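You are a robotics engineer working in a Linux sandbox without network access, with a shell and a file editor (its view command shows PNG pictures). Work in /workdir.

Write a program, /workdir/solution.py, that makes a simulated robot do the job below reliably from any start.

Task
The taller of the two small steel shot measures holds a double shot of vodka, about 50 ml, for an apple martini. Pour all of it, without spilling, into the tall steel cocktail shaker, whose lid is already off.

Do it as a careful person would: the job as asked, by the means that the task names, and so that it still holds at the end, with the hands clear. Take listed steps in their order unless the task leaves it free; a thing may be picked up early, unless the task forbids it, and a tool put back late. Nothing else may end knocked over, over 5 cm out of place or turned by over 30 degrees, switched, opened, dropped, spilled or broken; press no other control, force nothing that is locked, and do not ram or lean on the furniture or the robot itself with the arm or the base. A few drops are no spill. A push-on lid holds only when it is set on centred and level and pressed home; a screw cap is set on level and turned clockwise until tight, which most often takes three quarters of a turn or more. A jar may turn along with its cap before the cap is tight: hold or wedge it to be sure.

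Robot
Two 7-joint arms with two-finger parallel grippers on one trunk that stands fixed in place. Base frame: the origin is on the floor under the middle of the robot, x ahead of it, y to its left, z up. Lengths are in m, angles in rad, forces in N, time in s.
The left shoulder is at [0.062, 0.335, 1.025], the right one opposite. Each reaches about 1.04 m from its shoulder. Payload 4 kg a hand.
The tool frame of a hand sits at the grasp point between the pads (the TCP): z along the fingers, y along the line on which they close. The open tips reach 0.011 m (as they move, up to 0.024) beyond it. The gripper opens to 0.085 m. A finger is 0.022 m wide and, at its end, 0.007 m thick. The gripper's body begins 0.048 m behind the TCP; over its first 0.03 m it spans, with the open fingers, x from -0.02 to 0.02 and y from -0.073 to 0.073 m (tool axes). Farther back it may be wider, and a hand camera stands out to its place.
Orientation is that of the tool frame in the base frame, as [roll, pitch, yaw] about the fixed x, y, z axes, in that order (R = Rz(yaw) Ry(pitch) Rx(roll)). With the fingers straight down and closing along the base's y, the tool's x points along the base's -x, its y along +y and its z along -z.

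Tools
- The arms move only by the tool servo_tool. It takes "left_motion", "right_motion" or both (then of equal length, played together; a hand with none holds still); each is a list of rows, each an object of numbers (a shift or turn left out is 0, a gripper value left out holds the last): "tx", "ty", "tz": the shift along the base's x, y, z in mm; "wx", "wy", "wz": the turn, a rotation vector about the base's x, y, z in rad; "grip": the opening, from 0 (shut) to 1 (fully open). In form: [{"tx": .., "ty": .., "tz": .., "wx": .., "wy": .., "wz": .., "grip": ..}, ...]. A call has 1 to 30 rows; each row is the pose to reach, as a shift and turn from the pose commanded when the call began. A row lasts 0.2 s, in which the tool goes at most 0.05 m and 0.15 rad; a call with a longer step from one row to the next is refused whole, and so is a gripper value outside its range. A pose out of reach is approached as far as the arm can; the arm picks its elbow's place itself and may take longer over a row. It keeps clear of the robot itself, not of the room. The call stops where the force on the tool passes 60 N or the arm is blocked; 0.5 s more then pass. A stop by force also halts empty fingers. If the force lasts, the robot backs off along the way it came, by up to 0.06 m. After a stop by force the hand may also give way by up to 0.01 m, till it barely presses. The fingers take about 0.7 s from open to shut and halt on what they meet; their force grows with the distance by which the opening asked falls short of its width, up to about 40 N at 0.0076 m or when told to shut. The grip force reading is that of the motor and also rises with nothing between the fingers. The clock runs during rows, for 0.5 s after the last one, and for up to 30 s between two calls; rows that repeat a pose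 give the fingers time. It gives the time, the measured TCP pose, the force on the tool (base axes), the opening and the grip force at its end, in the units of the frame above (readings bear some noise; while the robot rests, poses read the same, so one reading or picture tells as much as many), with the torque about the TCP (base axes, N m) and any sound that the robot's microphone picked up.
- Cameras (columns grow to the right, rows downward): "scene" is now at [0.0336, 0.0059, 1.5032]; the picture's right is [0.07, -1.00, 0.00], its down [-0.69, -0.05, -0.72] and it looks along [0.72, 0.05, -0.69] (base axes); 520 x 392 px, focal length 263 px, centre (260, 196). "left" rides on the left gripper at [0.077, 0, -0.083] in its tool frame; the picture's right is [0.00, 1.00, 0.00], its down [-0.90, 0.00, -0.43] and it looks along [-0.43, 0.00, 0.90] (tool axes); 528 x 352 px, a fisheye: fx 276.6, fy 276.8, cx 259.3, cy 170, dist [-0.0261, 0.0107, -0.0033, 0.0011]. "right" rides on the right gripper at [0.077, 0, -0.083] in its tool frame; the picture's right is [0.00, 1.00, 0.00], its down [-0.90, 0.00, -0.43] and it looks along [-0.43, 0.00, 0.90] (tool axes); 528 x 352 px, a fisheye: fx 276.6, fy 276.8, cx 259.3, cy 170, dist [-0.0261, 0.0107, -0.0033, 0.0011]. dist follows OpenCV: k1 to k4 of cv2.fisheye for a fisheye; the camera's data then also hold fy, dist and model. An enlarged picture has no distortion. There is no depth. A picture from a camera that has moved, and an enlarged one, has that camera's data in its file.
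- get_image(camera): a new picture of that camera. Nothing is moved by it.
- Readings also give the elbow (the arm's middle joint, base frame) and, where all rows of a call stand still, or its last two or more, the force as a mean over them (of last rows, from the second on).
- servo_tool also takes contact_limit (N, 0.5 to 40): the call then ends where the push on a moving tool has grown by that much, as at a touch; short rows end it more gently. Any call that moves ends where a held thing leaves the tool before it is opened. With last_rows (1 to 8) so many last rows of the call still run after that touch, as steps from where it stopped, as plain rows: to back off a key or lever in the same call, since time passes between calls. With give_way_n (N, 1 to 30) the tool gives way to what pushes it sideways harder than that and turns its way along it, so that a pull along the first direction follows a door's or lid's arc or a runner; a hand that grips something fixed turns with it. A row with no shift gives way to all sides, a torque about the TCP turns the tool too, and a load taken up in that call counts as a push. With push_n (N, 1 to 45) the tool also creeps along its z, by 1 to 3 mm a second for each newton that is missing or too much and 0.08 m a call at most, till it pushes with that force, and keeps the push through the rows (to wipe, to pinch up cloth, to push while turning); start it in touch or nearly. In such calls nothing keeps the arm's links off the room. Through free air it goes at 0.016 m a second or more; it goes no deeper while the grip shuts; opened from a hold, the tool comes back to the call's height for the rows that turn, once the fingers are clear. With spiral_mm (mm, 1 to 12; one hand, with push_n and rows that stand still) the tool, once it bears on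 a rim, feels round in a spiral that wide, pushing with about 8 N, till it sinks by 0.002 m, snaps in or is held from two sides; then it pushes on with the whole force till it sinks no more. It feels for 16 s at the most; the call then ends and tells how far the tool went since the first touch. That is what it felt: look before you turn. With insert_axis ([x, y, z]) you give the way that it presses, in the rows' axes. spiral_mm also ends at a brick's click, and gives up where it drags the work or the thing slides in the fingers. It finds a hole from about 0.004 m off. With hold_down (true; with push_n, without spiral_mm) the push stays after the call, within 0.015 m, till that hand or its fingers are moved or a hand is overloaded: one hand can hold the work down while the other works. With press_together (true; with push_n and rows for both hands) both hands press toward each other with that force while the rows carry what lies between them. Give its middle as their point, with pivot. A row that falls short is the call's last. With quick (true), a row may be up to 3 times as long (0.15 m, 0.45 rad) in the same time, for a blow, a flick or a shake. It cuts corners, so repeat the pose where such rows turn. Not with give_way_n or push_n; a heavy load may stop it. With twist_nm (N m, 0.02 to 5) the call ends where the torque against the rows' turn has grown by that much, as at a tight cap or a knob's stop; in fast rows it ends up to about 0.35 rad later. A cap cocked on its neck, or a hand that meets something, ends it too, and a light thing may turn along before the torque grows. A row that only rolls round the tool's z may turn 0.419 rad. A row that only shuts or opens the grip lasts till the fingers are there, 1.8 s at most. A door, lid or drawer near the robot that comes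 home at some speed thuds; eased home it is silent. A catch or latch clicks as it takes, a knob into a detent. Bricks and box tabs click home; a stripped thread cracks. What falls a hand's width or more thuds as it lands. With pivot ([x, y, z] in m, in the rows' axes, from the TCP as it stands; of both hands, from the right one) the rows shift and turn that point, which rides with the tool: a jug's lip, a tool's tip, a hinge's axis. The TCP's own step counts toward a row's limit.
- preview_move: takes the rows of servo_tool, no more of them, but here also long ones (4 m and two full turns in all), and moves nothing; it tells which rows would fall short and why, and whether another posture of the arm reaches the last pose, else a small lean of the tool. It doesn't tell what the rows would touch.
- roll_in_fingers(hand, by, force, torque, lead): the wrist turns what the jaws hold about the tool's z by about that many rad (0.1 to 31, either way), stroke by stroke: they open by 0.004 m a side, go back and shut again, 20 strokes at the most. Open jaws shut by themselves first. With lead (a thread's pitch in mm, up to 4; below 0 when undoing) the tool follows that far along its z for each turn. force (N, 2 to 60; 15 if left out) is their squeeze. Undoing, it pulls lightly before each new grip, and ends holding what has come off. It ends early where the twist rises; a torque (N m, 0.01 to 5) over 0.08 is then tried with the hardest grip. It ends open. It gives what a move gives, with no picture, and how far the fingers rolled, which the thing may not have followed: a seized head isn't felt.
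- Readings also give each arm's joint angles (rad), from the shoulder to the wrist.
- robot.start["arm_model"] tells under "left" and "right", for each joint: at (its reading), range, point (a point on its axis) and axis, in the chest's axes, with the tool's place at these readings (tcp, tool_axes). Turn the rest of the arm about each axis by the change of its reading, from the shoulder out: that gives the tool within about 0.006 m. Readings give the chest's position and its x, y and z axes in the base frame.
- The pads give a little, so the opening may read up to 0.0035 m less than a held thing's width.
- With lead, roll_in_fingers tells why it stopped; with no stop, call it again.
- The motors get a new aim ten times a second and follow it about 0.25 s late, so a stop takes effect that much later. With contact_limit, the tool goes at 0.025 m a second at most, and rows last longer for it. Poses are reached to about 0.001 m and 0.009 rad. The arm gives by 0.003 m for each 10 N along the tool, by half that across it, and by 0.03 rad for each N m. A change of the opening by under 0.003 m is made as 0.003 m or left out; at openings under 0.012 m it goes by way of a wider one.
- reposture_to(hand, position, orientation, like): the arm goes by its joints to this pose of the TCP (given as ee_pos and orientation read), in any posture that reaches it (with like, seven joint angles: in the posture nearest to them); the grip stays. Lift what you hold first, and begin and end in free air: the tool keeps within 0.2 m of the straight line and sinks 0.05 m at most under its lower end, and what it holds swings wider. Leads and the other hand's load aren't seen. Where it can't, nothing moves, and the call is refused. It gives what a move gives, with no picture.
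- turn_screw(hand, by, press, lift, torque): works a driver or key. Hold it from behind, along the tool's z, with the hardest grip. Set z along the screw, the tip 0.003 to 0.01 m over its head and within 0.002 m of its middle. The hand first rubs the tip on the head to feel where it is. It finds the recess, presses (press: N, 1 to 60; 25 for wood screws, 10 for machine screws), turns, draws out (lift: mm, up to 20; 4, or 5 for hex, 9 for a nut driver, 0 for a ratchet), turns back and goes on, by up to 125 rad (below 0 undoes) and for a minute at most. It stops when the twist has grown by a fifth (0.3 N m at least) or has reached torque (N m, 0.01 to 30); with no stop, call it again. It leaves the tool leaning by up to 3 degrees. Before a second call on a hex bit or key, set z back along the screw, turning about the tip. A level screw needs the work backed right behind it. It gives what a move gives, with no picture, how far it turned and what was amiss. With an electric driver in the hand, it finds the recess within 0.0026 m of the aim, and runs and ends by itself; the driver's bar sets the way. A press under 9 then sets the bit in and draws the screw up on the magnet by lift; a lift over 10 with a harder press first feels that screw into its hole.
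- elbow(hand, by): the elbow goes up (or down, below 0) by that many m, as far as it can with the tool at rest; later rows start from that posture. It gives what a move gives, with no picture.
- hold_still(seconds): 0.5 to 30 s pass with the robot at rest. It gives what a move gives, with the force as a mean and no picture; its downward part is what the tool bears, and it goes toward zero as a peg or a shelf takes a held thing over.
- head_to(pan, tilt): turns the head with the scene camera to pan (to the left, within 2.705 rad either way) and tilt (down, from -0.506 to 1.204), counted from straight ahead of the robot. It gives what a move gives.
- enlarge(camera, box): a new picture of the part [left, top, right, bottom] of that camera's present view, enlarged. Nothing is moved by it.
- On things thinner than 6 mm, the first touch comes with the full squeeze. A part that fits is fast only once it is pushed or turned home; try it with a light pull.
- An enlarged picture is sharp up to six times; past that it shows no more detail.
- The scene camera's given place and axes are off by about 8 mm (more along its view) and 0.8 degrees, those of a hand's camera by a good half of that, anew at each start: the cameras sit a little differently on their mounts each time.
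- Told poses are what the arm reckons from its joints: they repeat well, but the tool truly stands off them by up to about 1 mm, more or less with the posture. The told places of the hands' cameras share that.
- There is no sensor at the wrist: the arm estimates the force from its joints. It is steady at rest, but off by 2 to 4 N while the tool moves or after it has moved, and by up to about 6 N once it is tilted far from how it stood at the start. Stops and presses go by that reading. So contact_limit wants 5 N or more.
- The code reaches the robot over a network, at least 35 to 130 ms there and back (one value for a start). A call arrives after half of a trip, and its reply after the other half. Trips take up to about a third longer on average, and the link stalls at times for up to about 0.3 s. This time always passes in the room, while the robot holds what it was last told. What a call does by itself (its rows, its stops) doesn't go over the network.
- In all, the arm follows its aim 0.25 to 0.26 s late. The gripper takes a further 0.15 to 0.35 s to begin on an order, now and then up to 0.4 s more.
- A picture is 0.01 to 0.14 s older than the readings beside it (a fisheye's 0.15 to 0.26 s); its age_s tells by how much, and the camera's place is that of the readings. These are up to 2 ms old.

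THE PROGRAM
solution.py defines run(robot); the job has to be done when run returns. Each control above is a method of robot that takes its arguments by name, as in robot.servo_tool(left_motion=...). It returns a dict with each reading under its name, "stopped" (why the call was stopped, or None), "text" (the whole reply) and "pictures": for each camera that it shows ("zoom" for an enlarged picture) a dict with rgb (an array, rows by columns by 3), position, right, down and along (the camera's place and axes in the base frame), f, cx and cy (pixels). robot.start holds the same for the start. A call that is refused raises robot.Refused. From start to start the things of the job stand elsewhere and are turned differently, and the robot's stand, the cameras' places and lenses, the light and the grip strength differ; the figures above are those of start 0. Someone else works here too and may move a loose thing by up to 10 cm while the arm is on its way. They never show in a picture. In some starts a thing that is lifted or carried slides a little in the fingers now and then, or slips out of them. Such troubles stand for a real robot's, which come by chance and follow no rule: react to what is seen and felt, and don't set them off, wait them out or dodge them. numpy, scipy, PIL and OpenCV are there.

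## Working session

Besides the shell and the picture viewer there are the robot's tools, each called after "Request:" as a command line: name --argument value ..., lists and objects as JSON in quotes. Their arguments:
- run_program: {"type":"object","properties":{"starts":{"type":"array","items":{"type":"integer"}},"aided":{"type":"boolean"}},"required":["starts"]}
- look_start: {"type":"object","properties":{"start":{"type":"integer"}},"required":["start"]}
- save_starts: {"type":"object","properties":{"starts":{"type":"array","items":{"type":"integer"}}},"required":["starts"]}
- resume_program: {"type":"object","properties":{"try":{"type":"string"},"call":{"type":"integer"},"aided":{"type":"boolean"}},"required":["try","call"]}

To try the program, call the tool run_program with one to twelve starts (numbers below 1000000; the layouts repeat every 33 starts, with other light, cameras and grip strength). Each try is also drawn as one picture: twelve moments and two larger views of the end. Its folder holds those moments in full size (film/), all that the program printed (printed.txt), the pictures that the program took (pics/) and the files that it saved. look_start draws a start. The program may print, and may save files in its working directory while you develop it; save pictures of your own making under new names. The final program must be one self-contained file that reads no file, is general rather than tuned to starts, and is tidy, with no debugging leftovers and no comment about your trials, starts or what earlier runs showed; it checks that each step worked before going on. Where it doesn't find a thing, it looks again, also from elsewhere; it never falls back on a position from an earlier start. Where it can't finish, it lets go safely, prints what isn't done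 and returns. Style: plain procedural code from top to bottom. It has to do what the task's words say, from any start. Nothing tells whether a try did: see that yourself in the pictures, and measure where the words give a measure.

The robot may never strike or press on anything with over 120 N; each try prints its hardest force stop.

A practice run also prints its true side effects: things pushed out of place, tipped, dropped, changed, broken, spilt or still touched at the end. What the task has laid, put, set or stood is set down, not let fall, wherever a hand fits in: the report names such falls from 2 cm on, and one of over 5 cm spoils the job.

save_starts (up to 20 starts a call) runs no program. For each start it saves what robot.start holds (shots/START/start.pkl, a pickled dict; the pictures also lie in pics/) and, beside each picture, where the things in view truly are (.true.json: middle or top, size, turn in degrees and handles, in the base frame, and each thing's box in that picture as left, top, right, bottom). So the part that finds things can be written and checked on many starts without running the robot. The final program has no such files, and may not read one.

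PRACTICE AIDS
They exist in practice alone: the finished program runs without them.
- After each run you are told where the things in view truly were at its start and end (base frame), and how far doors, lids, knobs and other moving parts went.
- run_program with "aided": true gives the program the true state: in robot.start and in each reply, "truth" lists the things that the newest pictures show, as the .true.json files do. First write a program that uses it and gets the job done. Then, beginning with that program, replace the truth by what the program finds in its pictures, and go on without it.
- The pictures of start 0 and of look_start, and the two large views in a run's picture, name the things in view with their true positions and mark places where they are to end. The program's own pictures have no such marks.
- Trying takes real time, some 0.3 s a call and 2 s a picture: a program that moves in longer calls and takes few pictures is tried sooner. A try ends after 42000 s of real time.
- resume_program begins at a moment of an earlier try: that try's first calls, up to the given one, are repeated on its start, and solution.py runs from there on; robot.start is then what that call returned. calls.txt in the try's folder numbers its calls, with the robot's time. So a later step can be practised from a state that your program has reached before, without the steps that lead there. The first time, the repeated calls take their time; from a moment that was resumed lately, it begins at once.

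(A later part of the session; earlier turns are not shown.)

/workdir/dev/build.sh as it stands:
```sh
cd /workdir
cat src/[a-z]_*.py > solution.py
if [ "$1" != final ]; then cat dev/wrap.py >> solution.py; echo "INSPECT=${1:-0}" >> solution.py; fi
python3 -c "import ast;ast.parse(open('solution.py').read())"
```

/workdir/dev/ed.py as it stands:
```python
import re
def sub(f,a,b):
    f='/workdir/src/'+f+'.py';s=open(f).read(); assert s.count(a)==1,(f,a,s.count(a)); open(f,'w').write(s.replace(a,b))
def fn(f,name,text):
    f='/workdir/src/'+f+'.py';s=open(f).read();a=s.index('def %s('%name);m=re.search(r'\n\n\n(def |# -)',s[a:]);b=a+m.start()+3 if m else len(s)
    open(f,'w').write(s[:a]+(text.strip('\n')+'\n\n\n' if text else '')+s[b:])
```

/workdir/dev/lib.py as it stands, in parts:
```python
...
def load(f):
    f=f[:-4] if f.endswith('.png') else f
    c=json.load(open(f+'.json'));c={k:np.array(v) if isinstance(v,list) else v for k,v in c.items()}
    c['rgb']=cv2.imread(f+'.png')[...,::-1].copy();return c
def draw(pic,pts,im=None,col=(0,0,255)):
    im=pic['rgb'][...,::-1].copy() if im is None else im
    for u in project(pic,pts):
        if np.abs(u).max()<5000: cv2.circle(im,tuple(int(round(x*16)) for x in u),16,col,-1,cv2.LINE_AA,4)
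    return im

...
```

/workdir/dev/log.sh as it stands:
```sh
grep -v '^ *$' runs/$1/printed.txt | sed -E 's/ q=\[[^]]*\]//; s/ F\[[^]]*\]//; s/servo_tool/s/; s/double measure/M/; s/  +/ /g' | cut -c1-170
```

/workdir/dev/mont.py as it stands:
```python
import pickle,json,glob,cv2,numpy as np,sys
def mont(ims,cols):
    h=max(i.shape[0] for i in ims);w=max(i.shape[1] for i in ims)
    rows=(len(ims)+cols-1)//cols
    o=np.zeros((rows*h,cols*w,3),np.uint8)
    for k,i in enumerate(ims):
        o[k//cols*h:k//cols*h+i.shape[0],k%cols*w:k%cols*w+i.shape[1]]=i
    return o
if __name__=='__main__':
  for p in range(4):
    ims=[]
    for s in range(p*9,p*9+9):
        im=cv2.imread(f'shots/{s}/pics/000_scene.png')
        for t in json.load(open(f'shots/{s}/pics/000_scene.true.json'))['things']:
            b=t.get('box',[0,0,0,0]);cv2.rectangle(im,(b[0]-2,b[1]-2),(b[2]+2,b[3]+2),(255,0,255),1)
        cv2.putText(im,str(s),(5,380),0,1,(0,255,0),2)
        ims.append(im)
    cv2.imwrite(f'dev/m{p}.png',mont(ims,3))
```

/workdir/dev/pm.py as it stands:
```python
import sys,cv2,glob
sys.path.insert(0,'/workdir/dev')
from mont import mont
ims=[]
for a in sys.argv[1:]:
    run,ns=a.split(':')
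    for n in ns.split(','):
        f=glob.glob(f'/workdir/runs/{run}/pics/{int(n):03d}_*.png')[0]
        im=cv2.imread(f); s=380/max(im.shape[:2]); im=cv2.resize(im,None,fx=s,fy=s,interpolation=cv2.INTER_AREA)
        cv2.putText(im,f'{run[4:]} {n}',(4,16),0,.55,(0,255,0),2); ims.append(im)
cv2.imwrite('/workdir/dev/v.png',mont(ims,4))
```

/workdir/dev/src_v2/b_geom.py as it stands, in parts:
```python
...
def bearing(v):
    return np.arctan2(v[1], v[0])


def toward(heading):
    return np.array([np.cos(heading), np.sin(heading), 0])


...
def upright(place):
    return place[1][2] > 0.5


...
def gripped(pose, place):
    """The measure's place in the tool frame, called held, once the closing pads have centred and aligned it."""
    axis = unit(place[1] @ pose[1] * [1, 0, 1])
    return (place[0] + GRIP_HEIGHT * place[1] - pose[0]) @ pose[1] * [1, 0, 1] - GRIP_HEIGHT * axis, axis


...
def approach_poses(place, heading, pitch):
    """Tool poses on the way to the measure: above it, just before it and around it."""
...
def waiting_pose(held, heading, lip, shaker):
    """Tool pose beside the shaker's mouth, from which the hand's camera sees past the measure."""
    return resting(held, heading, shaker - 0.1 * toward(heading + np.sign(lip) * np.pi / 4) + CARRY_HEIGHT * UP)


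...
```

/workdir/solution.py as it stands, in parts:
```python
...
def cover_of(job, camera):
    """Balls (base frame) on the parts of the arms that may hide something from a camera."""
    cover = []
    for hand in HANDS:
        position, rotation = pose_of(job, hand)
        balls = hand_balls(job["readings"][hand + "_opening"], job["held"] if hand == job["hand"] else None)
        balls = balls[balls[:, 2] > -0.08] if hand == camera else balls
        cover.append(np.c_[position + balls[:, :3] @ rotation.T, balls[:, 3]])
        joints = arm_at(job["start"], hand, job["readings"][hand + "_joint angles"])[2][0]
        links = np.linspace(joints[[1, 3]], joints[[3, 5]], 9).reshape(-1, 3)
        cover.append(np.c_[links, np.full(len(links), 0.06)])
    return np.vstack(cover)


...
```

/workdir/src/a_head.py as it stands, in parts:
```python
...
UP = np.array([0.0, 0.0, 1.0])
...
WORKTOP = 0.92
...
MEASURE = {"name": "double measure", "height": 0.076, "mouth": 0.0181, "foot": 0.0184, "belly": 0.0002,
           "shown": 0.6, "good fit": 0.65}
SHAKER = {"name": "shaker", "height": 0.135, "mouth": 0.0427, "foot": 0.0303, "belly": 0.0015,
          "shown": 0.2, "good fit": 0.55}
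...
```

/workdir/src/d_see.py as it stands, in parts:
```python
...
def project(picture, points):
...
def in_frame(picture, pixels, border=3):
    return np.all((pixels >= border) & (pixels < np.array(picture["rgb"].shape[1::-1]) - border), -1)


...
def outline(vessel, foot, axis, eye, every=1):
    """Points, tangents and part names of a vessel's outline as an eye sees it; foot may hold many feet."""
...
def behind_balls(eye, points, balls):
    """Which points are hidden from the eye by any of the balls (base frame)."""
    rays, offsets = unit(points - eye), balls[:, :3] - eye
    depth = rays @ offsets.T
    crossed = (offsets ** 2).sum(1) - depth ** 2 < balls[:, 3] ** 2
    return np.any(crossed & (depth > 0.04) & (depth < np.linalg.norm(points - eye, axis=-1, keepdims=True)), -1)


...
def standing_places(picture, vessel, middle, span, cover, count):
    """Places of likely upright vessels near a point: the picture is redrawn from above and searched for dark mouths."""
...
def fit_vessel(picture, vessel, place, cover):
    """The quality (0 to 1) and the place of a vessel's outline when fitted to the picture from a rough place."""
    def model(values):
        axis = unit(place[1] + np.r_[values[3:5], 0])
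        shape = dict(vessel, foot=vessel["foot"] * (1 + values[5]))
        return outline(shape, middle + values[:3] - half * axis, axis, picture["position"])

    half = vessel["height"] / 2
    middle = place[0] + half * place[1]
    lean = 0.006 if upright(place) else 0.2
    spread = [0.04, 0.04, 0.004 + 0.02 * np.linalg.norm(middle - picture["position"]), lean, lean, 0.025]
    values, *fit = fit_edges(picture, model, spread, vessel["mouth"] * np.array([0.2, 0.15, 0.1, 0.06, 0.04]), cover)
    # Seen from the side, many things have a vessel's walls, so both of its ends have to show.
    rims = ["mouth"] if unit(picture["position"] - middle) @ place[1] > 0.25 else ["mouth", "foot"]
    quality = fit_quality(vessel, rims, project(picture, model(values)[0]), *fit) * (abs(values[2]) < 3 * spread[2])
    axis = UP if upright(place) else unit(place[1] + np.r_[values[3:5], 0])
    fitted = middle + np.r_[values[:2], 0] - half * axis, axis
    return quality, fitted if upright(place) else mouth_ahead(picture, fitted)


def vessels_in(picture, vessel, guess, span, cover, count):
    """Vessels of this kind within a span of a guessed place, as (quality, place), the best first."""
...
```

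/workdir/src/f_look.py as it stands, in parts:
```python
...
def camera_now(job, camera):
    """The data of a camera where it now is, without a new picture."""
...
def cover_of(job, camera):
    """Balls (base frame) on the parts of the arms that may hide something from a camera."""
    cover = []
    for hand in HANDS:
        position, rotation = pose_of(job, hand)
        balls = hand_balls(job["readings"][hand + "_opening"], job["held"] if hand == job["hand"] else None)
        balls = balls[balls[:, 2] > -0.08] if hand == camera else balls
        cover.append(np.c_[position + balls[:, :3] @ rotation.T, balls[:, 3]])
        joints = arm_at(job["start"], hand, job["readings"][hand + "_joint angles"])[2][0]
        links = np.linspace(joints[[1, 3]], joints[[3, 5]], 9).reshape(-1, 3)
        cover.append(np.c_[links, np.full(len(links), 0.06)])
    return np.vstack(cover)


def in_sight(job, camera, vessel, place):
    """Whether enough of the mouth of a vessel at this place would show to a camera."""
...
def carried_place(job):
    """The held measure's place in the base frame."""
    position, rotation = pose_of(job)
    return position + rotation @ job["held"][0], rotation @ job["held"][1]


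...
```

```bash
cd /workdir; export OMP_NUM_THREADS=1; for s in 218 217 211; do echo "== $s"; awk '{printf "%s:%s:%s ", $1,$2,substr($4,1,4)}' runs/025_start$s/calls.txt | cut -c1-2300; echo; done; ls runs/025_start218/pics/*.png | sed 's/.*\///' | head -30 | tr '\n' ' '; echo; ls runs/025_start217/pics/*.png | sed 's/.*\///' | tr '\n' ' '; python3 dev/fits.py S 024_start121:44 024_start121:45
```

```text
== 218
1:8.2:repo 2:16.5:repo 3:17.6:head 4:17.7:get_ 5:18.4:enla 6:18.6:get_ 7:19.1:enla 8:29.9:repo 9:36.6:repo 10:36.7:prev 11:36.8:get_ 12:37.7:enla 13:39.5:serv 14:39.5:enla 15:41.5:serv 16:41.6:enla 17:43.3:serv 18:43.4:enla 19:44.4:serv 20:44.5:enla 21:46.9:serv 22:48.1:serv 23:49.4:serv 24:50.7:serv 25:52.0:serv 26:53.2:serv 27:54.0:serv 28:58.2:serv 29:58.3:enla 30:58.6:enla 31:59.3:prev 32:61.4:serv 33:63.0:hold 34:64.8:serv 35:66.3:serv 36:66.4:enla 37:67.5:get_ 38:71.4:enla 39:72.3:enla 40:73.2:enla 41:74.2:enla 42:74.9:get_ 43:78.4:enla 44:79.0:enla 45:79.6:enla 46:86.3:repo 47:92.3:repo 48:92.4:get_ 49:98.0:enla 50:98.5:enla 51:99.1:enla 52:99.7:get_ 53:99.9:enla 54:109.0:repo 55:114.1:repo 56:114.2:prev 57:114.2:enla 58:115.3:enla 59:117.4:serv 60:117.5:enla 61:118.5:enla 62:120.5:serv 63:120.5:enla 64:121.5:get_ 65:121.9:enla 66:123.8:serv 67:123.9:enla 68:126.8:serv 69:128.1:serv 70:129.8:serv 71:131.0:serv 72:132.3:serv 73:133.6:serv 74:134.4:serv 75:135.8:serv 76:135.8:enla 77:136.2:prev 78:137.7:serv 79:139.3:hold 80:141.5:serv 81:143.5:serv 82:143.6:enla 83:144.7:get_ 84:148.8:enla 85:149.6:enla 86:150.2:enla 87:157.5:repo 88:157.6:prev 89:157.7:enla 90:158.7:enla 91:160.7:serv 92:160.8:enla 93:161.8:enla 94:163.7:serv 95:163.8:enla 96:164.7:get_ 97:165.1:enla 98:167.0:serv 99:167.1:enla 100:169.9:serv 101:171.1:serv 102:172.8:serv 103:174.1:serv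 104:175.4:serv 105:176.6:serv 106:177.4:serv 107:178.8:serv 108:178.9:enla 109:179.2:prev 110:184.7:serv 111:186.2:hold 112:188.6:serv 113:190.1:serv 114:190.2:enla 115:191.0:get_ 116:195.0:enla 117:196.0:enla 118:204.6:repo 119:206.0:repo 120:210.7:repo 121:210.7:prev 122:210.8:enla 123:211.8:enla 124:214.3:serv 125:214.4:enla 126:215.4:enla 127:217.3:serv 128:217.4:enla 129:218.5:get_ 130:219.0:enla 131:221.5:serv 132:221.5:enla 133:223.3:serv 134:223.4:enla 135:226.3:serv 136:227.6:serv 137:229.0:serv 138:230.3:serv 139:231.6:serv 140:232.9:serv 141:233.6:serv 142:235.0:serv 143:235.1:enla 144:235.4:prev 145:242.0:serv 146:244.1:serv 147:244.2:enla 148:245.4:serv 149:245.4:enla 150:248.3:serv 151:250.0:serv 152:251.6:hold 153:254.2:serv 154:255.3:serv 155:255.4:enla 

== 217
1:8.1:repo 2:15.5:repo 3:20.4:repo 4:21.6:head 5:21.6:get_ 6:22.2:enla 7:22.4:enla 8:22.5:enla 9:24.1:head 10:24.1:get_ 11:24.7:enla 12:24.9:enla 13:25.1:enla 14:27.0:head 15:27.0:get_ 16:27.6:enla 17:27.7:enla 18:27.9:enla 19:30.1:head 20:30.2:get_ 21:30.8:enla 22:31.0:enla 23:31.1:enla 24:33.8:head 25:33.8:get_ 26:34.4:enla 27:34.6:enla 28:34.7:enla 29:38.1:repo 30:38.1:get_ 31:38.9:enla 32:39.1:enla 33:39.4:enla 34:42.1:repo 35:42.1:get_ 36:42.7:enla 37:45.9:repo 38:50.1:repo 39:51.9:head 40:51.9:get_ 41:52.4:enla 42:61.3:repo 43:71.2:repo 44:71.2:prev 45:71.3:get_ 46:72.0:enla 47:72.2:get_ 48:72.6:get_ 49:74.2:serv 50:74.2:enla 51:74.5:enla 52:76.3:serv 53:76.4:enla 54:76.6:get_ 55:77.2:enla 56:78.9:serv 57:78.9:enla 58:81.0:serv 59:82.3:serv 60:83.5:serv 61:84.8:serv 62:86.0:serv 63:87.2:serv 64:88.6:serv 65:92.7:serv 66:92.8:enla 67:93.5:prev 68:96.1:serv 69:96.2:enla 70:96.6:enla 71:98.7:serv 72:98.8:enla 73:99.1:get_ 74:104.7:serv 75:107.7:hold 76:107.7:enla 77:113.5:serv 78:113.5:enla 79:114.1:prev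 80:117.5:serv 81:117.5:enla 82:119.2:serv 83:119.2:enla 84:122.2:serv 85:124.3:serv 86:125.9:hold 87:128.2:serv 88:129.4:serv 89:129.4:enla 

== 211
1:8.6:repo 2:11.9:repo 3:20.7:repo 4:21.8:head 5:21.9:get_ 6:22.5:enla 7:22.7:get_ 8:23.2:enla 9:33.6:repo 10:43.3:repo 11:43.5:prev 12:43.6:get_ 13:44.4:enla 14:46.2:serv 15:46.4:enla 16:48.3:serv 17:48.4:enla 18:50.1:serv 19:50.2:enla 20:52.4:serv 21:53.6:serv 22:54.9:serv 23:56.2:serv 24:57.5:serv 25:58.7:serv 26:60.0:serv 27:64.2:serv 28:64.2:enla 29:64.8:prev 30:66.9:serv 31:67.0:enla 32:68.5:serv 33:68.5:enla 34:71.5:serv 35:73.7:serv 36:75.3:hold 37:77.7:serv 38:79.0:serv 39:79.1:enla 40:80.2:get_ 41:80.3:enla 42:87.1:repo 43:87.2:prev 44:87.2:enla 45:89.0:serv 46:89.1:enla 47:91.1:serv 48:91.2:enla 49:93.0:serv 50:93.0:enla 51:95.2:serv 52:96.4:serv 53:97.7:serv 54:99.0:serv 55:100.3:serv 56:101.6:serv 57:102.8:serv 58:107.0:serv 59:107.1:enla 60:108.0:prev 61:112.1:serv 62:112.2:enla 63:112.6:enla 64:114.7:serv 65:114.8:enla 66:115.0:get_ 67:120.7:serv 68:123.7:hold 69:123.8:enla 70:129.5:serv 71:129.6:enla 72:130.4:prev 73:135.6:serv 74:137.2:hold 75:139.5:serv 76:141.1:serv 77:141.2:enla 78:142.1:get_ 79:146.1:enla 80:146.7:get_ 81:146.8:enla 82:173.7:repo 83:175.8:repo 84:181.2:repo 85:181.3:prev 86:181.4:enla 87:183.9:serv 88:183.9:enla 89:186.4:serv 90:186.5:enla 91:189.6:serv 92:190.5:serv 93:190.6:enla 94:191.4:get_ 95:195.4:enla 96:196.2:enla 97:210.7:repo 98:211.9:repo 99:220.1:repo 100:220.2:prev 101:220.2:enla 102:222.7:serv 103:222.8:enla 104:225.2:serv 105:225.3:enla 106:227.7:serv 107:227.8:enla 108:230.5:serv 109:231.8:serv 110:233.1:serv 111:234.3:serv 112:235.6:serv 113:236.9:serv 114:238.1:serv 115:239.7:serv 116:239.7:enla 117:240.1:prev 118:246.6:serv 119:249.0:serv 120:249.1:enla 121:250.3:serv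 122:250.3:enla 123:253.2:serv 124:255.2:serv 125:256.7:hold 126:258.8:serv 127:260.2:serv 128:260.2:enla 129:261.2:get_ 130:261.4:enla 131:278.0:repo 132:278.9:repo 133:287.3:repo 134:287.4:prev 135:287.4:enla 136:290.0:serv 137:290.1:enla 138:292.7:serv 139:292.8:enla 140:295.4:serv 141:295.5:enla 142:298.4:serv 143:299.7:serv 144:301.0:serv 145:302.3:serv 146:303.5:serv 147:304.8:serv 148:306.1:serv 149:307.5:serv 150:307.5:enla 151:308.4:prev 152:314.8:serv 153:314.8:enla 154:316.3:serv 155:316.4:enla 156:319.8:serv 157:321.7:serv 158:323.3:hold 159:325.8:serv 160:327.2:serv 161:327.3:enla 

000_left.png 000_right.png 000_scene.png 006_scene.png 007_zoom.png 008_scene.png 009_zoom.png 015_right.png 016_zoom.png 018_zoom.png 020_zoom.png 023_zoom.png 025_zoom.png 036_zoom.png 037_zoom.png 044_zoom.png 045_right.png 046_zoom.png 048_zoom.png 049_zoom.png 050_zoom.png 051_scene.png 052_zoom.png 053_zoom.png 054_zoom.png 059_scene.png 060_zoom.png 062_zoom.png 063_zoom.png 064_right.png 
000_left.png 000_right.png 000_scene.png 008_scene.png 009_zoom.png 010_zoom.png 011_zoom.png 013_scene.png 014_zoom.png 015_zoom.png 016_zoom.png 018_scene.png 019_zoom.png 020_zoom.png 021_zoom.png 023_scene.png 024_zoom.png 025_zoom.png 026_zoom.png 028_scene.png 029_zoom.png 030_zoom.png 031_zoom.png 033_left.png 034_zoom.png 036_zoom.png 037_zoom.png 039_left.png 040_zoom.png 046_scene.png 047_zoom.png 053_left.png 054_zoom.png 055_left.png 056_scene.png 058_zoom.png 059_zoom.png 061_zoom.png 062_left.png 063_zoom.png 066_zoom.png 077_zoom.png 080_zoom.png 081_zoom.png 084_zoom.png 085_left.png 089_zoom.png 092_zoom.png 095_zoom.png 097_zoom.png 105_zoom.png 024_start121:44 /053_right.png 0.6s [(0.71, [429.4, -890.8], 'up'), (0.33, [297.9, -1098.4], 'up'), (0.27, [298.1, -1033.9], 'up')]
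024_start121:45 s/054_zoom.png 0.2s [(0.06, [434.0, -897.9], 'up'), (0.0, [400.9, -870.7], 'up'), (0.0, [442.5, -946.2], 'up')]
```

View /workdir/dev/v.png

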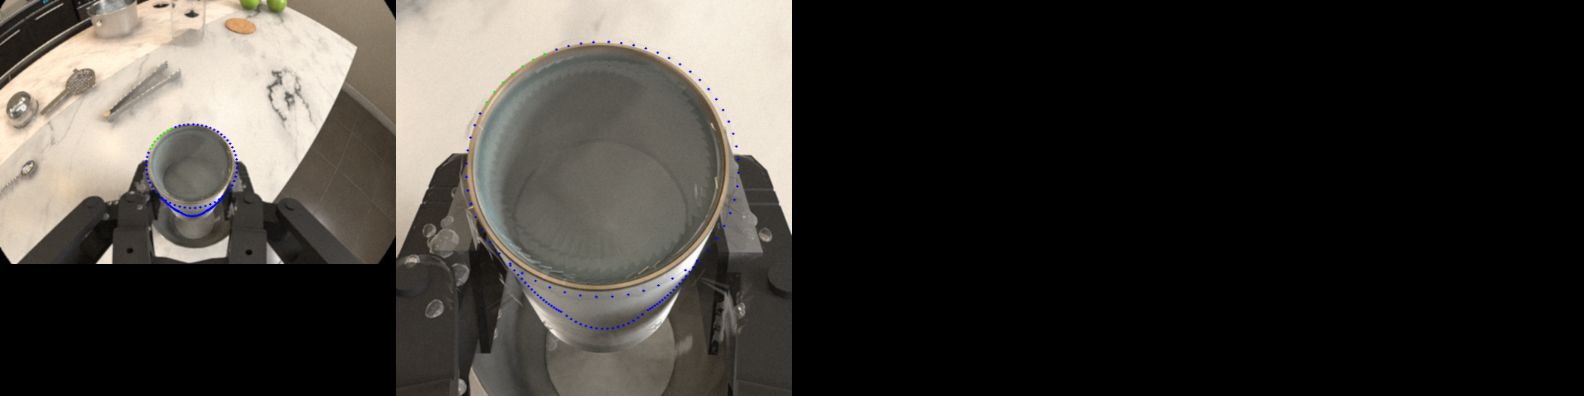

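```bash
cd /workdir; export OMP_NUM_THREADS=1; ls runs/025_start211/pics/*.png | sed 's/.*\///' | head -16 | tr '\n' ' '; python3 dev/pm.py 025_start218:25,36,45,59 025_start217:8,9,10,11,14,39,40,54
```

```text
000_left.png 000_right.png 000_scene.png 007_scene.png 008_zoom.png 009_scene.png 010_zoom.png 016_right.png 017_zoom.png 019_zoom.png 021_zoom.png 024_zoom.png 036_zoom.png 039_zoom.png 041_zoom.png 049_zoom.png 
```

View /workdir/dev/v.png

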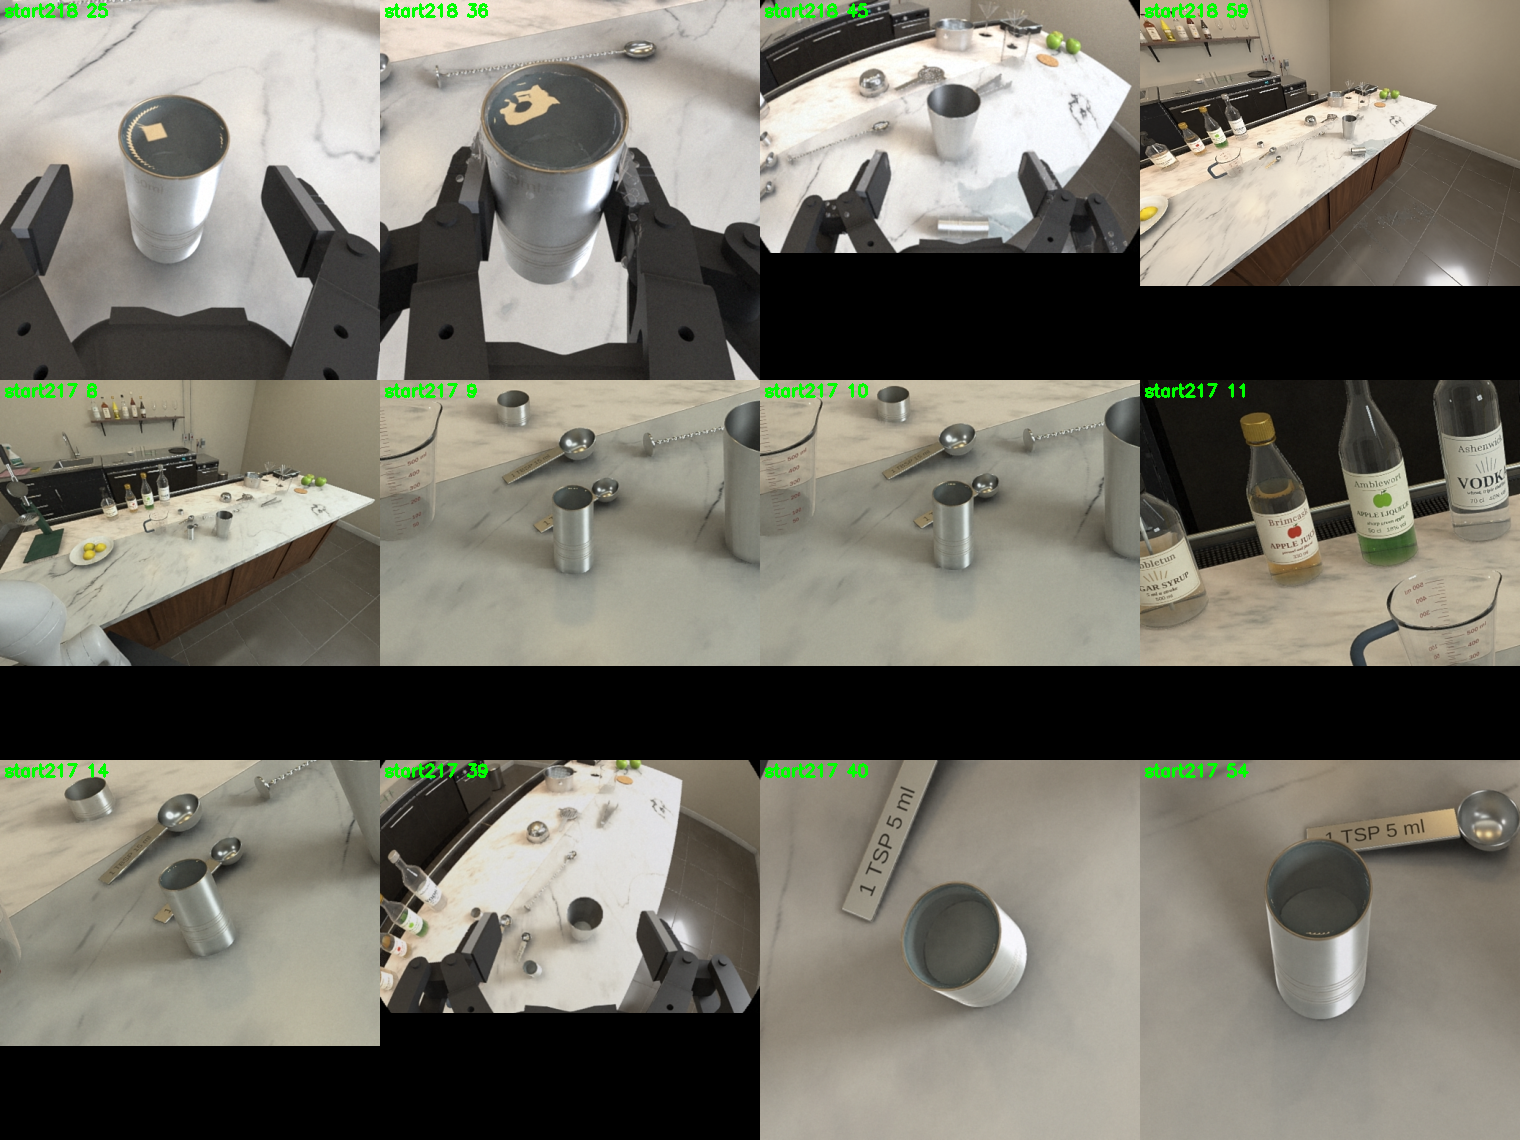

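```bash
cd /workdir; export OMP_NUM_THREADS=1; cat > dev/t11.py <<'EOF'
exec(open('/workdir/dev/lib.py').read())
cover=np.array([[0,0,-5,.01]])
ims=[]
for whole,zs in (('008_scene',['009_zoom','010_zoom']),('013_scene',['014_zoom']),('018_scene',['019_zoom'])):
    p=load(f'runs/025_start217/pics/{whole}')
    pan=bearing(p['along'])
    c=vessels_in(p,MEASURE,(0.7*toward(pan)+WORKTOP*UP,UP),.55,cover,20)[:3]
    print(whole,[(round(q,2),(pl[0][:2]*1000).round()) for q,pl in c])
    for z,(q0,pl0) in zip(zs,c):
        pz=load(f'runs/025_start217/pics/{z}')
        print('   starts',[(s[0][:2]*1000).round() for s in standing_places(pz,MEASURE,pl0[0]+.038*UP,.02,cover,4)])
        r=vessels_in(pz,MEASURE,pl0,.02,cover,4)
        print('  ',z,[(round(q,2),(pl[0][:2]*1000).round()) for q,pl in r])
        r2=vessels_in(pz,MEASURE,pl0,.05,cover,4)
        print('   wider',[(round(q,2),(pl[0][:2]*1000).round()) for q,pl in r2])
        im=draw(pz,outline(MEASURE,*pl0,pz['position'])[0],col=(0,255,0)); ims.append(draw(pz,outline(MEASURE,*r[0][1],pz['position'])[0],im))
cv2.imwrite('dev/v.png',mont(ims,2))
EOF
python3 dev/t11.py
```

```text
008_scene [(np.float64(0.78), array([658., 229.])), (np.float64(0.75), array([657., 228.])), (np.float64(0.57), array([850., 668.]))]
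   starts [array([655., 229.]), array([647., 190.]), array([667., 201.]), array([629., 229.])]
   009_zoom [(np.float64(0.56), array([663., 231.])), (np.float64(0.55), array([661., 230.])), (np.float64(0.32), array([627., 228.])), (np.float64(0.31), array([668., 203.])), (np.float64(0.24), array([645., 191.]))]
   wider [(np.float64(0.56), array([663., 231.])), (np.float64(0.55), array([661., 230.])), (np.float64(0.31), array([668., 203.])), (np.float64(0.28), array([705., 243.])), (np.float64(0.2), array([719., 242.]))]
   starts [array([653., 228.]), array([648., 190.]), array([668., 203.]), array([689., 196.])]
   010_zoom [(np.float64(0.55), array([660., 230.])), (np.float64(0.55), array([660., 230.])), (np.float64(0.3), array([669., 203.])), (np.float64(0.26), array([648., 191.])), (np.float64(0.17), array([690., 197.]))]
   wider [(np.float64(0.55), array([660., 230.])), (np.float64(0.55), array([660., 230.])), (np.float64(0.3), array([669., 203.])), (np.float64(0.25), array([707., 241.])), (np.float64(0.23), array([648., 191.]))]
013_scene [(np.float64(0.8), array([643., 229.])), (np.float64(0.54), array([637., 189.])), (np.float64(0.49), array([1082., -465.]))]
   starts [array([639., 227.]), array([641., 211.]), array([675., 188.]), array([684., 265.])]
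   014_zoom [(np.float64(0.53), array([652., 232.])), (np.float64(0.52), array([652., 232.])), (np.float64(0.21), array([684., 263.])), (np.float64(0.19), array([641., 211.])), (np.float64(0.1), array([676., 191.]))]
   wider [(np.float64(0.54), array([652., 232.])), (np.float64(0.53), array([652., 232.])), (np.float64(0.29), array([688., 235.])), (np.float64(0.16), array([633., 185.])), (np.float64(0.15), array([702., 233.]))]
018_scene [(np.float64(0.69), array([672., 234.])), (np.float64(0.61), array([873., 680.])), (np.float64(0.59), array([825., 643.]))]
   starts [array([670., 234.]), array([661., 196.]), array([679., 214.]), array([701., 201.])]
   019_zoom [(np.float64(0.59), array([665., 231.])), (np.float64(0.57), array([666., 231.])), (np.float64(0.22), array([680., 213.])), (np.float64(0.19), array([700., 201.])), (np.float64(0.18), array([661., 196.]))]
   wider [(np.float64(0.59), array([665., 231.])), (np.float64(0.59), array([665., 231.])), (np.float64(0.24), array([717., 274.])), (np.float64(0.23), array([722., 253.])), (np.float64(0.22), array([680., 213.]))]
```

View /workdir/dev/v.png

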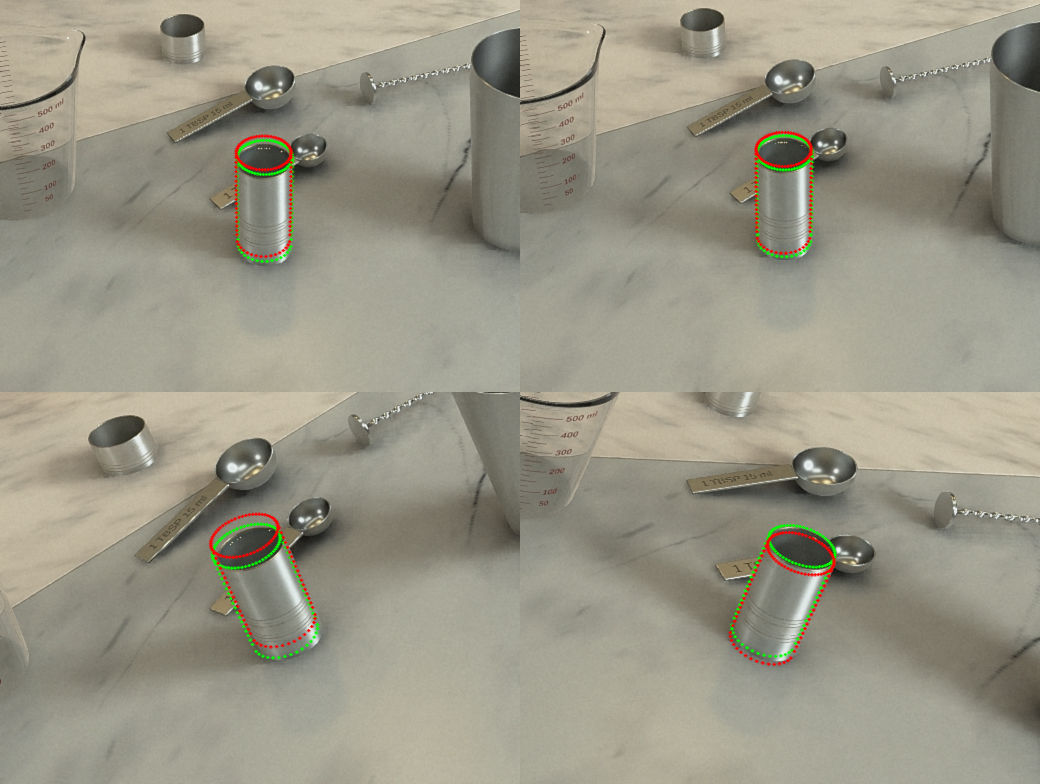

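```bash
cd /workdir; export OMP_NUM_THREADS=1; cat dev/t6.py; cat > dev/t12.py <<'EOF'
exec(open('/workdir/dev/lib.py').read())
src=open('src/d_see.py').read()
cover=np.array([[0,0,-5,.01]])
for lean in ('0.006','0.012','0.02'):
    exec(src.replace('lean = 0.006','lean = '+lean))
    _fq=fit_quality
    def fit_quality(v,rims,px,parts,seen,on):
        global last; last={k:round(float(on[parts==k].mean()),2) for k in ('mouth','foot','wall')}; return _fq(v,rims,px,parts,seen,on)
    for z,xy in (('009_zoom',(.658,.229)),('014_zoom',(.643,.229)),('019_zoom',(.672,.234))):
        pz=load(f'runs/025_start217/pics/{z}')
        q,pl=fit_vessel(pz,MEASURE,(np.r_[xy,WORKTOP],UP),cover); print(lean,z,round(q,2),(pl[0][:2]*1000).round(),last)
EOF
python3 dev/t12.py
```

```text
exec(open('/workdir/dev/lib.py').read())
# quality of true and false fits on every enlarged picture of earlier runs, for each kind of vessel
from multiprocessing import Pool
st=pickle.load(open('shots/0/start.pkl','rb'))
def one(run):
    out=[];m,sh=truth(int(run.split('start')[1]));moved=False
    for e in entries(run):
        moved|=e['held'] is not None
        if e['name']!='enlarge' or 'seen_at' not in e['stage']: continue
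        p=pic_of(e);cam=e['kw']['camera'];cov=cover_of(dict(e,start=st),cam)
        for V,t in ((SLIPPED_MEASURE,m),(SHAKER,sh)):
            T=e['truth'].get('cocktail shaker' if V is SHAKER else 'double shot measure')
            if T: t=np.r_[T['centre'][:2],.92]
            ray=np.array([(p['rgb'].shape[1]/2-p['cx'])/p['f'],(p['rgb'].shape[0]/2-p['cy'])/p['f'],1])@camera_axes(p);aim=p['position']+ray*(.92+V['height']*.6-p['position'][2])/ray[2];aim[2]=.92
            r=vessels_in(p,V,(aim,UP),.035,cov,4)
            ok=[q for q,x in r if apart(x[0]+x[1]*V['height']/2,t)<.045];bad=[(q,upright(x)) for q,x in r if apart(x[0]+x[1]*V['height']/2,t)>=.045]
            if apart(aim,t)<.045 and (V is SHAKER or e['held'] is None): out.append(('T',V['name'][0],round(float(max(ok+[0])),2),run[:3]+':'+run[9:]+':%d'%e['n'],cam[0]))
            if bad: out.append(('F',V['name'][0],round(float(max(bad)[0]),2),run[:3]+':'+run[9:]+':%d'%e['n'],cam[0]+('u' if max(bad)[1] else 'l')))
    return out
with Pool(2) as P: R=sum(P.map(one,sys.argv[1:]),[])
for k in 'ds':
    T=sorted(r[2:] for r in R if r[:2]==('T',k));F=sorted(r[2:] for r in R if r[:2]==('F',k))
    print(k,'true',len(T),np.median([t[0] for t in T]),T[:10]);print(k,'false',len(F),F[-4:])
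0.006 009_zoom 0.56 [663. 231.] {'mouth': 0.9, 'foot': 0.31, 'wall': 0.44}
0.006 014_zoom 0.52 [652. 232.] {'mouth': 0.92, 'foot': 0.31, 'wall': 0.31}
0.006 019_zoom 0.58 [666. 231.] {'mouth': 0.88, 'foot': 0.31, 'wall': 0.44}
0.012 009_zoom 0.58 [663. 231.] {'mouth': 0.88, 'foot': 0.38, 'wall': 0.47}
0.012 014_zoom 0.52 [652. 232.] {'mouth': 0.92, 'foot': 0.31, 'wall': 0.31}
0.012 019_zoom 0.69 [664. 231.] {'mouth': 0.85, 'foot': 0.69, 'wall': 0.58}
0.02 009_zoom 0.67 [661. 230.] {'mouth': 0.92, 'foot': 0.38, 'wall': 0.67}
0.02 014_zoom 0.66 [648. 230.] {'mouth': 0.92, 'foot': 0.38, 'wall': 0.64}
0.02 019_zoom 0.74 [665. 231.] {'mouth': 0.9, 'foot': 0.62, 'wall': 0.69}
```

```bash
cd /workdir; export OMP_NUM_THREADS=1; R=$(ls runs | grep -E "^02[1347]_" | tr '\n' ' '); (time python3 dev/t6.py $R) 2>&1 | cut -c1-700
python3 - <<'EOF'
exec(open('/workdir/dev/ed.py').read())
sub('d_see','''    lean = 0.006 if upright(place) else 0.2
    spread = [0.04, 0.04, 0.004 + 0.02 * np.linalg.norm(middle - picture["position"]), lean, lean, 0.025]
''','''    distance = np.linalg.norm(middle - picture["position"])
    lean = 0.003 + 0.022 * distance if upright(place) else 0.2
    spread = [0.04, 0.04, 0.004 + 0.02 * distance, lean, lean, 0.025]
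''')
sub('f_look','''        cover.append(np.c_[links, np.full(len(links), 0.06)])
''','''        cover.append(np.c_[links, np.full(len(links), 0.06)])
    if job["held"] is not None:
        foot, axis = carried_place(job)
        cover.append(np.r_[foot + MEASURE["height"] * axis, MEASURE["mouth"] + 0.005])
''')
EOF
python3 dev/t6.py $R | cut -c1-700; python3 dev/t11.py | grep zoom | cut -c1-110
```

```text
d true 340 0.93 [(0.22, '024:126:82', 'r'), (0.26, '023:70:256', 's'), (0.31, '023:70:254', 'l'), (0.33, '021:24:95', 'l'), (0.33, '023:70:122', 'l'), (0.33, '023:70:126', 'l'), (0.35, '023:70:242', 'l'), (0.36, '023:70:217', 'l'), (0.37, '023:70:205', 'l'), (0.39, '023:70:157', 'l')]
d false 612 [(0.61, '023:70:275', 'sl'), (0.63, '021:27:61', 'sl'), (0.63, '023:70:72', 'sl'), (0.67, '023:75:32', 'lu')]
s true 149 0.81 [(0.13, '024:121:45', 'r'), (0.32, '021:23:66', 's'), (0.42, '021:23:68', 's'), (0.62, '021:23:7', 's'), (0.63, '021:23:62', 'r'), (0.63, '024:3:19', 'r'), (0.65, '023:75:18', 'r'), (0.67, '021:23:53', 's'), (0.67, '021:28:60', 'r'), (0.67, '024:127:8', 's')]
s false 641 [(0.43, '021:24:105', 'su'), (0.45, '021:24:106', 'su'), (0.46, '021:19:54', 'lu'), (0.46, '021:24:107', 'su')]

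real	5m14.122s
user	10m15.022s
sys	0m1.219s
Still running in the background as job /tmp/bash_jobs.1000/2ffe96aa3374 (pid 7576).
```

```bash
cd /workdir; export OMP_NUM_THREADS=1; tail -8 /tmp/bash_jobs.1000/2ffe96aa3374/stdout; bash dev/log.sh 023_start75 | sed -n '/#28/,/#36/p'; python3 dev/fits.py L 023_start75:32:c; cp dev/v.png dev/v1.png; python3 dev/fits.py S 024_start121:44 024_start121:45
```

```text
d true 340 0.94 [(0.19, '024:126:82', 'r'), (0.26, '023:70:256', 's'), (0.31, '021:24:95', 'l'), (0.32, '023:70:254', 'l'), (0.33, '023:70:122', 'l'), (0.35, '023:70:242', 'l'), (0.36, '023:70:217', 'l'), (0.39, '023:70:126', 'l'), (0.39, '023:70:205', 'l'), (0.4, '023:70:157', 'l')]
d false 612 [(0.61, '023:70:275', 'sl'), (0.63, '021:27:61', 'sl'), (0.63, '023:70:72', 'sl'), (0.68, '023:75:32', 'lu')]
s true 149 0.82 [(0.0, '021:21:32', 'r'), (0.0, '024:121:45', 'r'), (0.32, '021:23:66', 's'), (0.46, '021:23:68', 's'), (0.65, '021:23:62', 'r'), (0.66, '024:3:19', 'r'), (0.67, '021:23:53', 's'), (0.69, '023:83:42', 'r'), (0.7, '021:31:13', 'r'), (0.72, '021:28:60', 'r')]
s false 639 [(0.42, '021:24:36', 'ru'), (0.44, '021:24:105', 'su'), (0.44, '021:24:107', 'su'), (0.44, '023:87:27', 'ru')]
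   009_zoom [(np.float64(0.67), array([661., 230.])), (np.float64(0.67), array([660., 229.])), (np.float64(0.3
   010_zoom [(np.float64(0.73), array([658., 229.])), (np.float64(0.67), array([657., 229.])), (np.float64(0.3
   014_zoom [(np.float64(0.66), array([646., 229.])), (np.float64(0.66), array([647., 229.])), (np.float64(0.2
   019_zoom [(np.float64(0.74), array([665., 231.])), (np.float64(0.71), array([665., 231.])), (np.float64(0.2
vessels_in #28 M [0.95, 0.95, 0.24]
seen_at left M [0.6439 0.169 ] err [-2.1 0. ]
vessels_in #29 shaker [0.69, 0.69, 0.13]
seen_at left shaker [ 0.736 -0.0253] err [ 3. -0.3]
 #30 s[6] t=81.8 left [0.5887, 0.1551, 0.9945] open 0.0851 cup [-14.4 1.6 67.8] tilt 0 
vessels_in #31 M [0.94, 0.94, 0.17]
seen_at left M [0.6458 0.1702] err [-0.2 1.2]
vessels_in #32 shaker [0.72, 0.72, 0.22]
seen_at left shaker [ 0.7362 -0.0265] err [ 3.2 -1.5]
 #33 s[5] t=83.9 left [0.6383, 0.1676, 0.9636] open 0.0851 cup [-2.6 0.5 9.3] tilt 0 
vessels_in #34 M [0.95, 0.95, 0.25]
seen_at left M [0.6468 0.169 ] err [ 0.8 -0. ]
 #35 s[1] t=84.8 left [0.6402, 0.1668, 0.9643] open 0.0851 cup [-3.8 -0.6 7.9] tilt 0 
vessels_in #36 M [0.95, 0.95, 0.17]
023_start75:32:c s/041_zoom.png 0.6s [(0.68, [2325.9, -499.3], 'up'), (0.55, [2293.9, -488.4], 'up'), (0.42, [2328.3, -461.1], 'up')]
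024_start121:44 /053_right.png 0.5s [(0.33, [297.8, -1098.5], 'up'), (0.27, [298.1, -1033.9], 'up'), (0.25, [296.8, -1196.9], 'up')]
024_start121:45 s/054_zoom.png 0.1s [(0.0, [400.9, -870.7], 'up')]
```

View /workdir/dev/v1.png

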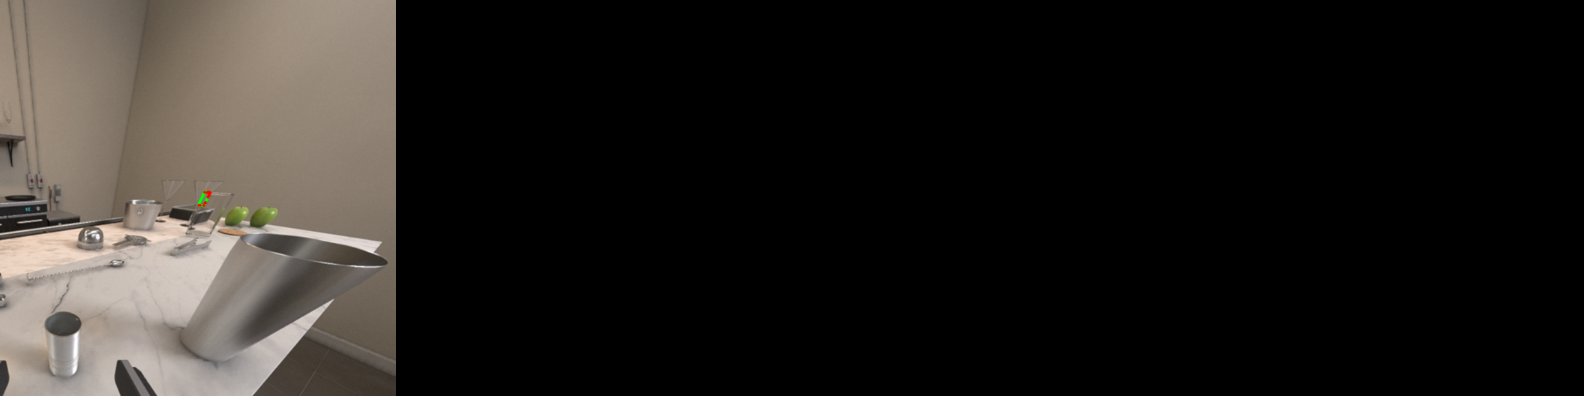

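```bash
cd /workdir; export OMP_NUM_THREADS=1; bash dev/log.sh 021_start21 | sed -n '/take_measure/,/#42/p' | head -16; cat > dev/t13.py <<'EOF'
exec(open('/workdir/dev/lib.py').read())
# share of the shaker that shows at the waiting pose, over pitches, lips, slides and shaker offsets
st=pickle.load(open('shots/0/start.pkl','rb'))
sh=np.array([.8,0,.92]);rng=np.random.default_rng(0)
for pitch in (20,32):
  for slide in (0,.008,.017):
    res=[]
    for k in range(200):
        lip=rng.choice([-.7,.7]);pl=(np.array([.6,0,.92]),UP)
        held=gripped(approach_poses(pl,0,np.radians(pitch))[2],pl);held=(held[0]-slide*held[1],held[1])
        p,R=waiting_pose(held,0,lip,sh+np.r_[rng.normal(0,.012,2),0])
        rd=dict(st);rd['right_ee_pos']=p;rd['right_orientation']=Rotation.from_matrix(R).as_euler('xyz')
        job=dict(start=st,readings=rd,hand='right',held=held,offsets={})
        v=camera_now(job,'right');pts,_,parts=outline(SHAKER,sh,UP,v['position']);px=project(v,pts)
        seen=in_frame(v,px)&~behind_balls(v['position'],pts,cover_of(job,'right'))
        res.append((seen[parts=='mouth'].mean(),fit_quality(SHAKER,['mouth'],px,parts,seen,np.ones(len(seen),bool))))
    res=np.array(res);print(pitch,slide,'mouth shown pct',np.percentile(res[:,0],[1,5,50]).round(2).tolist(),'zero',(res[:,1]==0).mean())
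EOF
python3 dev/t13.py
```

```text
take_measure True
 #30 s[7] t=66.5 right [0.7052, -0.0833, 1.1216] open 0.0367 cup [-4.6 0.5 6.6] tilt 0 
still_held c [-3.4 0. 8.8] tilt 0.4
vessels_in #32 shaker [0.8, 0.8, 0.15]
seen_at right shaker [ 0.8056 -0.1547] err [1.6 0.3]
 #33 preview every row is in reach
choose {'heading': -10, 'lip': -40} cost 3.3
 #34 s[9] t=69.8 right [0.7418, -0.0708, 1.121] open 0.0367 cup [-3.8 -0.8 6.9] tilt 0 
still_held c [-3.4 0. 8.8] tilt 0.2
vessels_in #36 shaker [0.8, 0.8, 0.06]
seen_at right shaker [ 0.8075 -0.1566] err [ 3.5 -1.6]
 #37 s[6] t=72.1 right [0.7972, -0.1512, 1.1201] open 0.0363 cup [-6.3 -0.9 6.3] tilt 0 
still_held c [-6.4 0. 6.8] tilt 0.3
vessels_in #39 shaker [0.14, 0.14, 0.12]
 #40 s[24] t=78.0 right [0.8231, -0.1426, 1.1068] open 0.0363 cup [-6.7 0.7 5.6] tilt 116 
 #41 hold_still[0] t=81.1 right [0.823, -0.1423, 1.1073] open 0.0363 cup [-7.5 1. 5.4] tilt 116 
20 0 mouth shown pct [0.32, 0.35, 0.48] zero 0.0
20 0.008 mouth shown pct [0.32, 0.37, 0.48] zero 0.005
20 0.017 mouth shown pct [0.33, 0.37, 0.48] zero 0.0
32 0 mouth shown pct [0.43, 0.48, 0.62] zero 0.0
32 0.008 mouth shown pct [0.45, 0.48, 0.63] zero 0.0
32 0.017 mouth shown pct [0.45, 0.5, 0.63] zero 0.0
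```

```bash
cd /workdir; export OMP_NUM_THREADS=1; python3 - <<'EOF'
exec(open('/workdir/dev/ed.py').read())
sub('f_look','MEASURE["mouth"] + 0.005])','MEASURE["mouth"] + 0.003])')
sub('f_look','on the parts of the arms that may hide','on the parts of the arms and a held measure that may hide')
EOF
python3 dev/t13.py; python3 dev/fits.py S 024_start121:44 024_start121:45 021_start21:32 021_start21:36; bash dev/build.sh final && python3 dev/check.py; awk 'length>120' solution.py; md5sum solution.py
```

```text
20 0 mouth shown pct [0.35, 0.37, 0.52] zero 0.0
20 0.008 mouth shown pct [0.33, 0.38, 0.53] zero 0.0
20 0.017 mouth shown pct [0.37, 0.38, 0.52] zero 0.0
32 0 mouth shown pct [0.47, 0.52, 0.66] zero 0.0
32 0.008 mouth shown pct [0.48, 0.52, 0.68] zero 0.0
32 0.017 mouth shown pct [0.48, 0.53, 0.68] zero 0.0
024_start121:44 /053_right.png 0.5s [(0.33, [297.8, -1098.5], 'up'), (0.27, [298.1, -1033.9], 'up'), (0.25, [296.8, -1196.9], 'up')]
024_start121:45 s/054_zoom.png 0.1s [(0.0, [400.9, -870.7], 'up')]
021_start21:32 s/039_zoom.png 0.1s [(0.0, [803.2, -153.7], 'up'), (0.0, [803.6, -153.8], 'up'), (0.0, [767.4, -251.0], 'up')]
021_start21:36 s/044_zoom.png 0.1s [(0.79, [807.4, -156.4], 'up'), (0.79, [807.4, -156.5], 'up'), (0.07, [767.4, -243.4], 'up')]
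unused ['run']
c55219e01c10a8e33199dc6aa0379e15  solution.py
```

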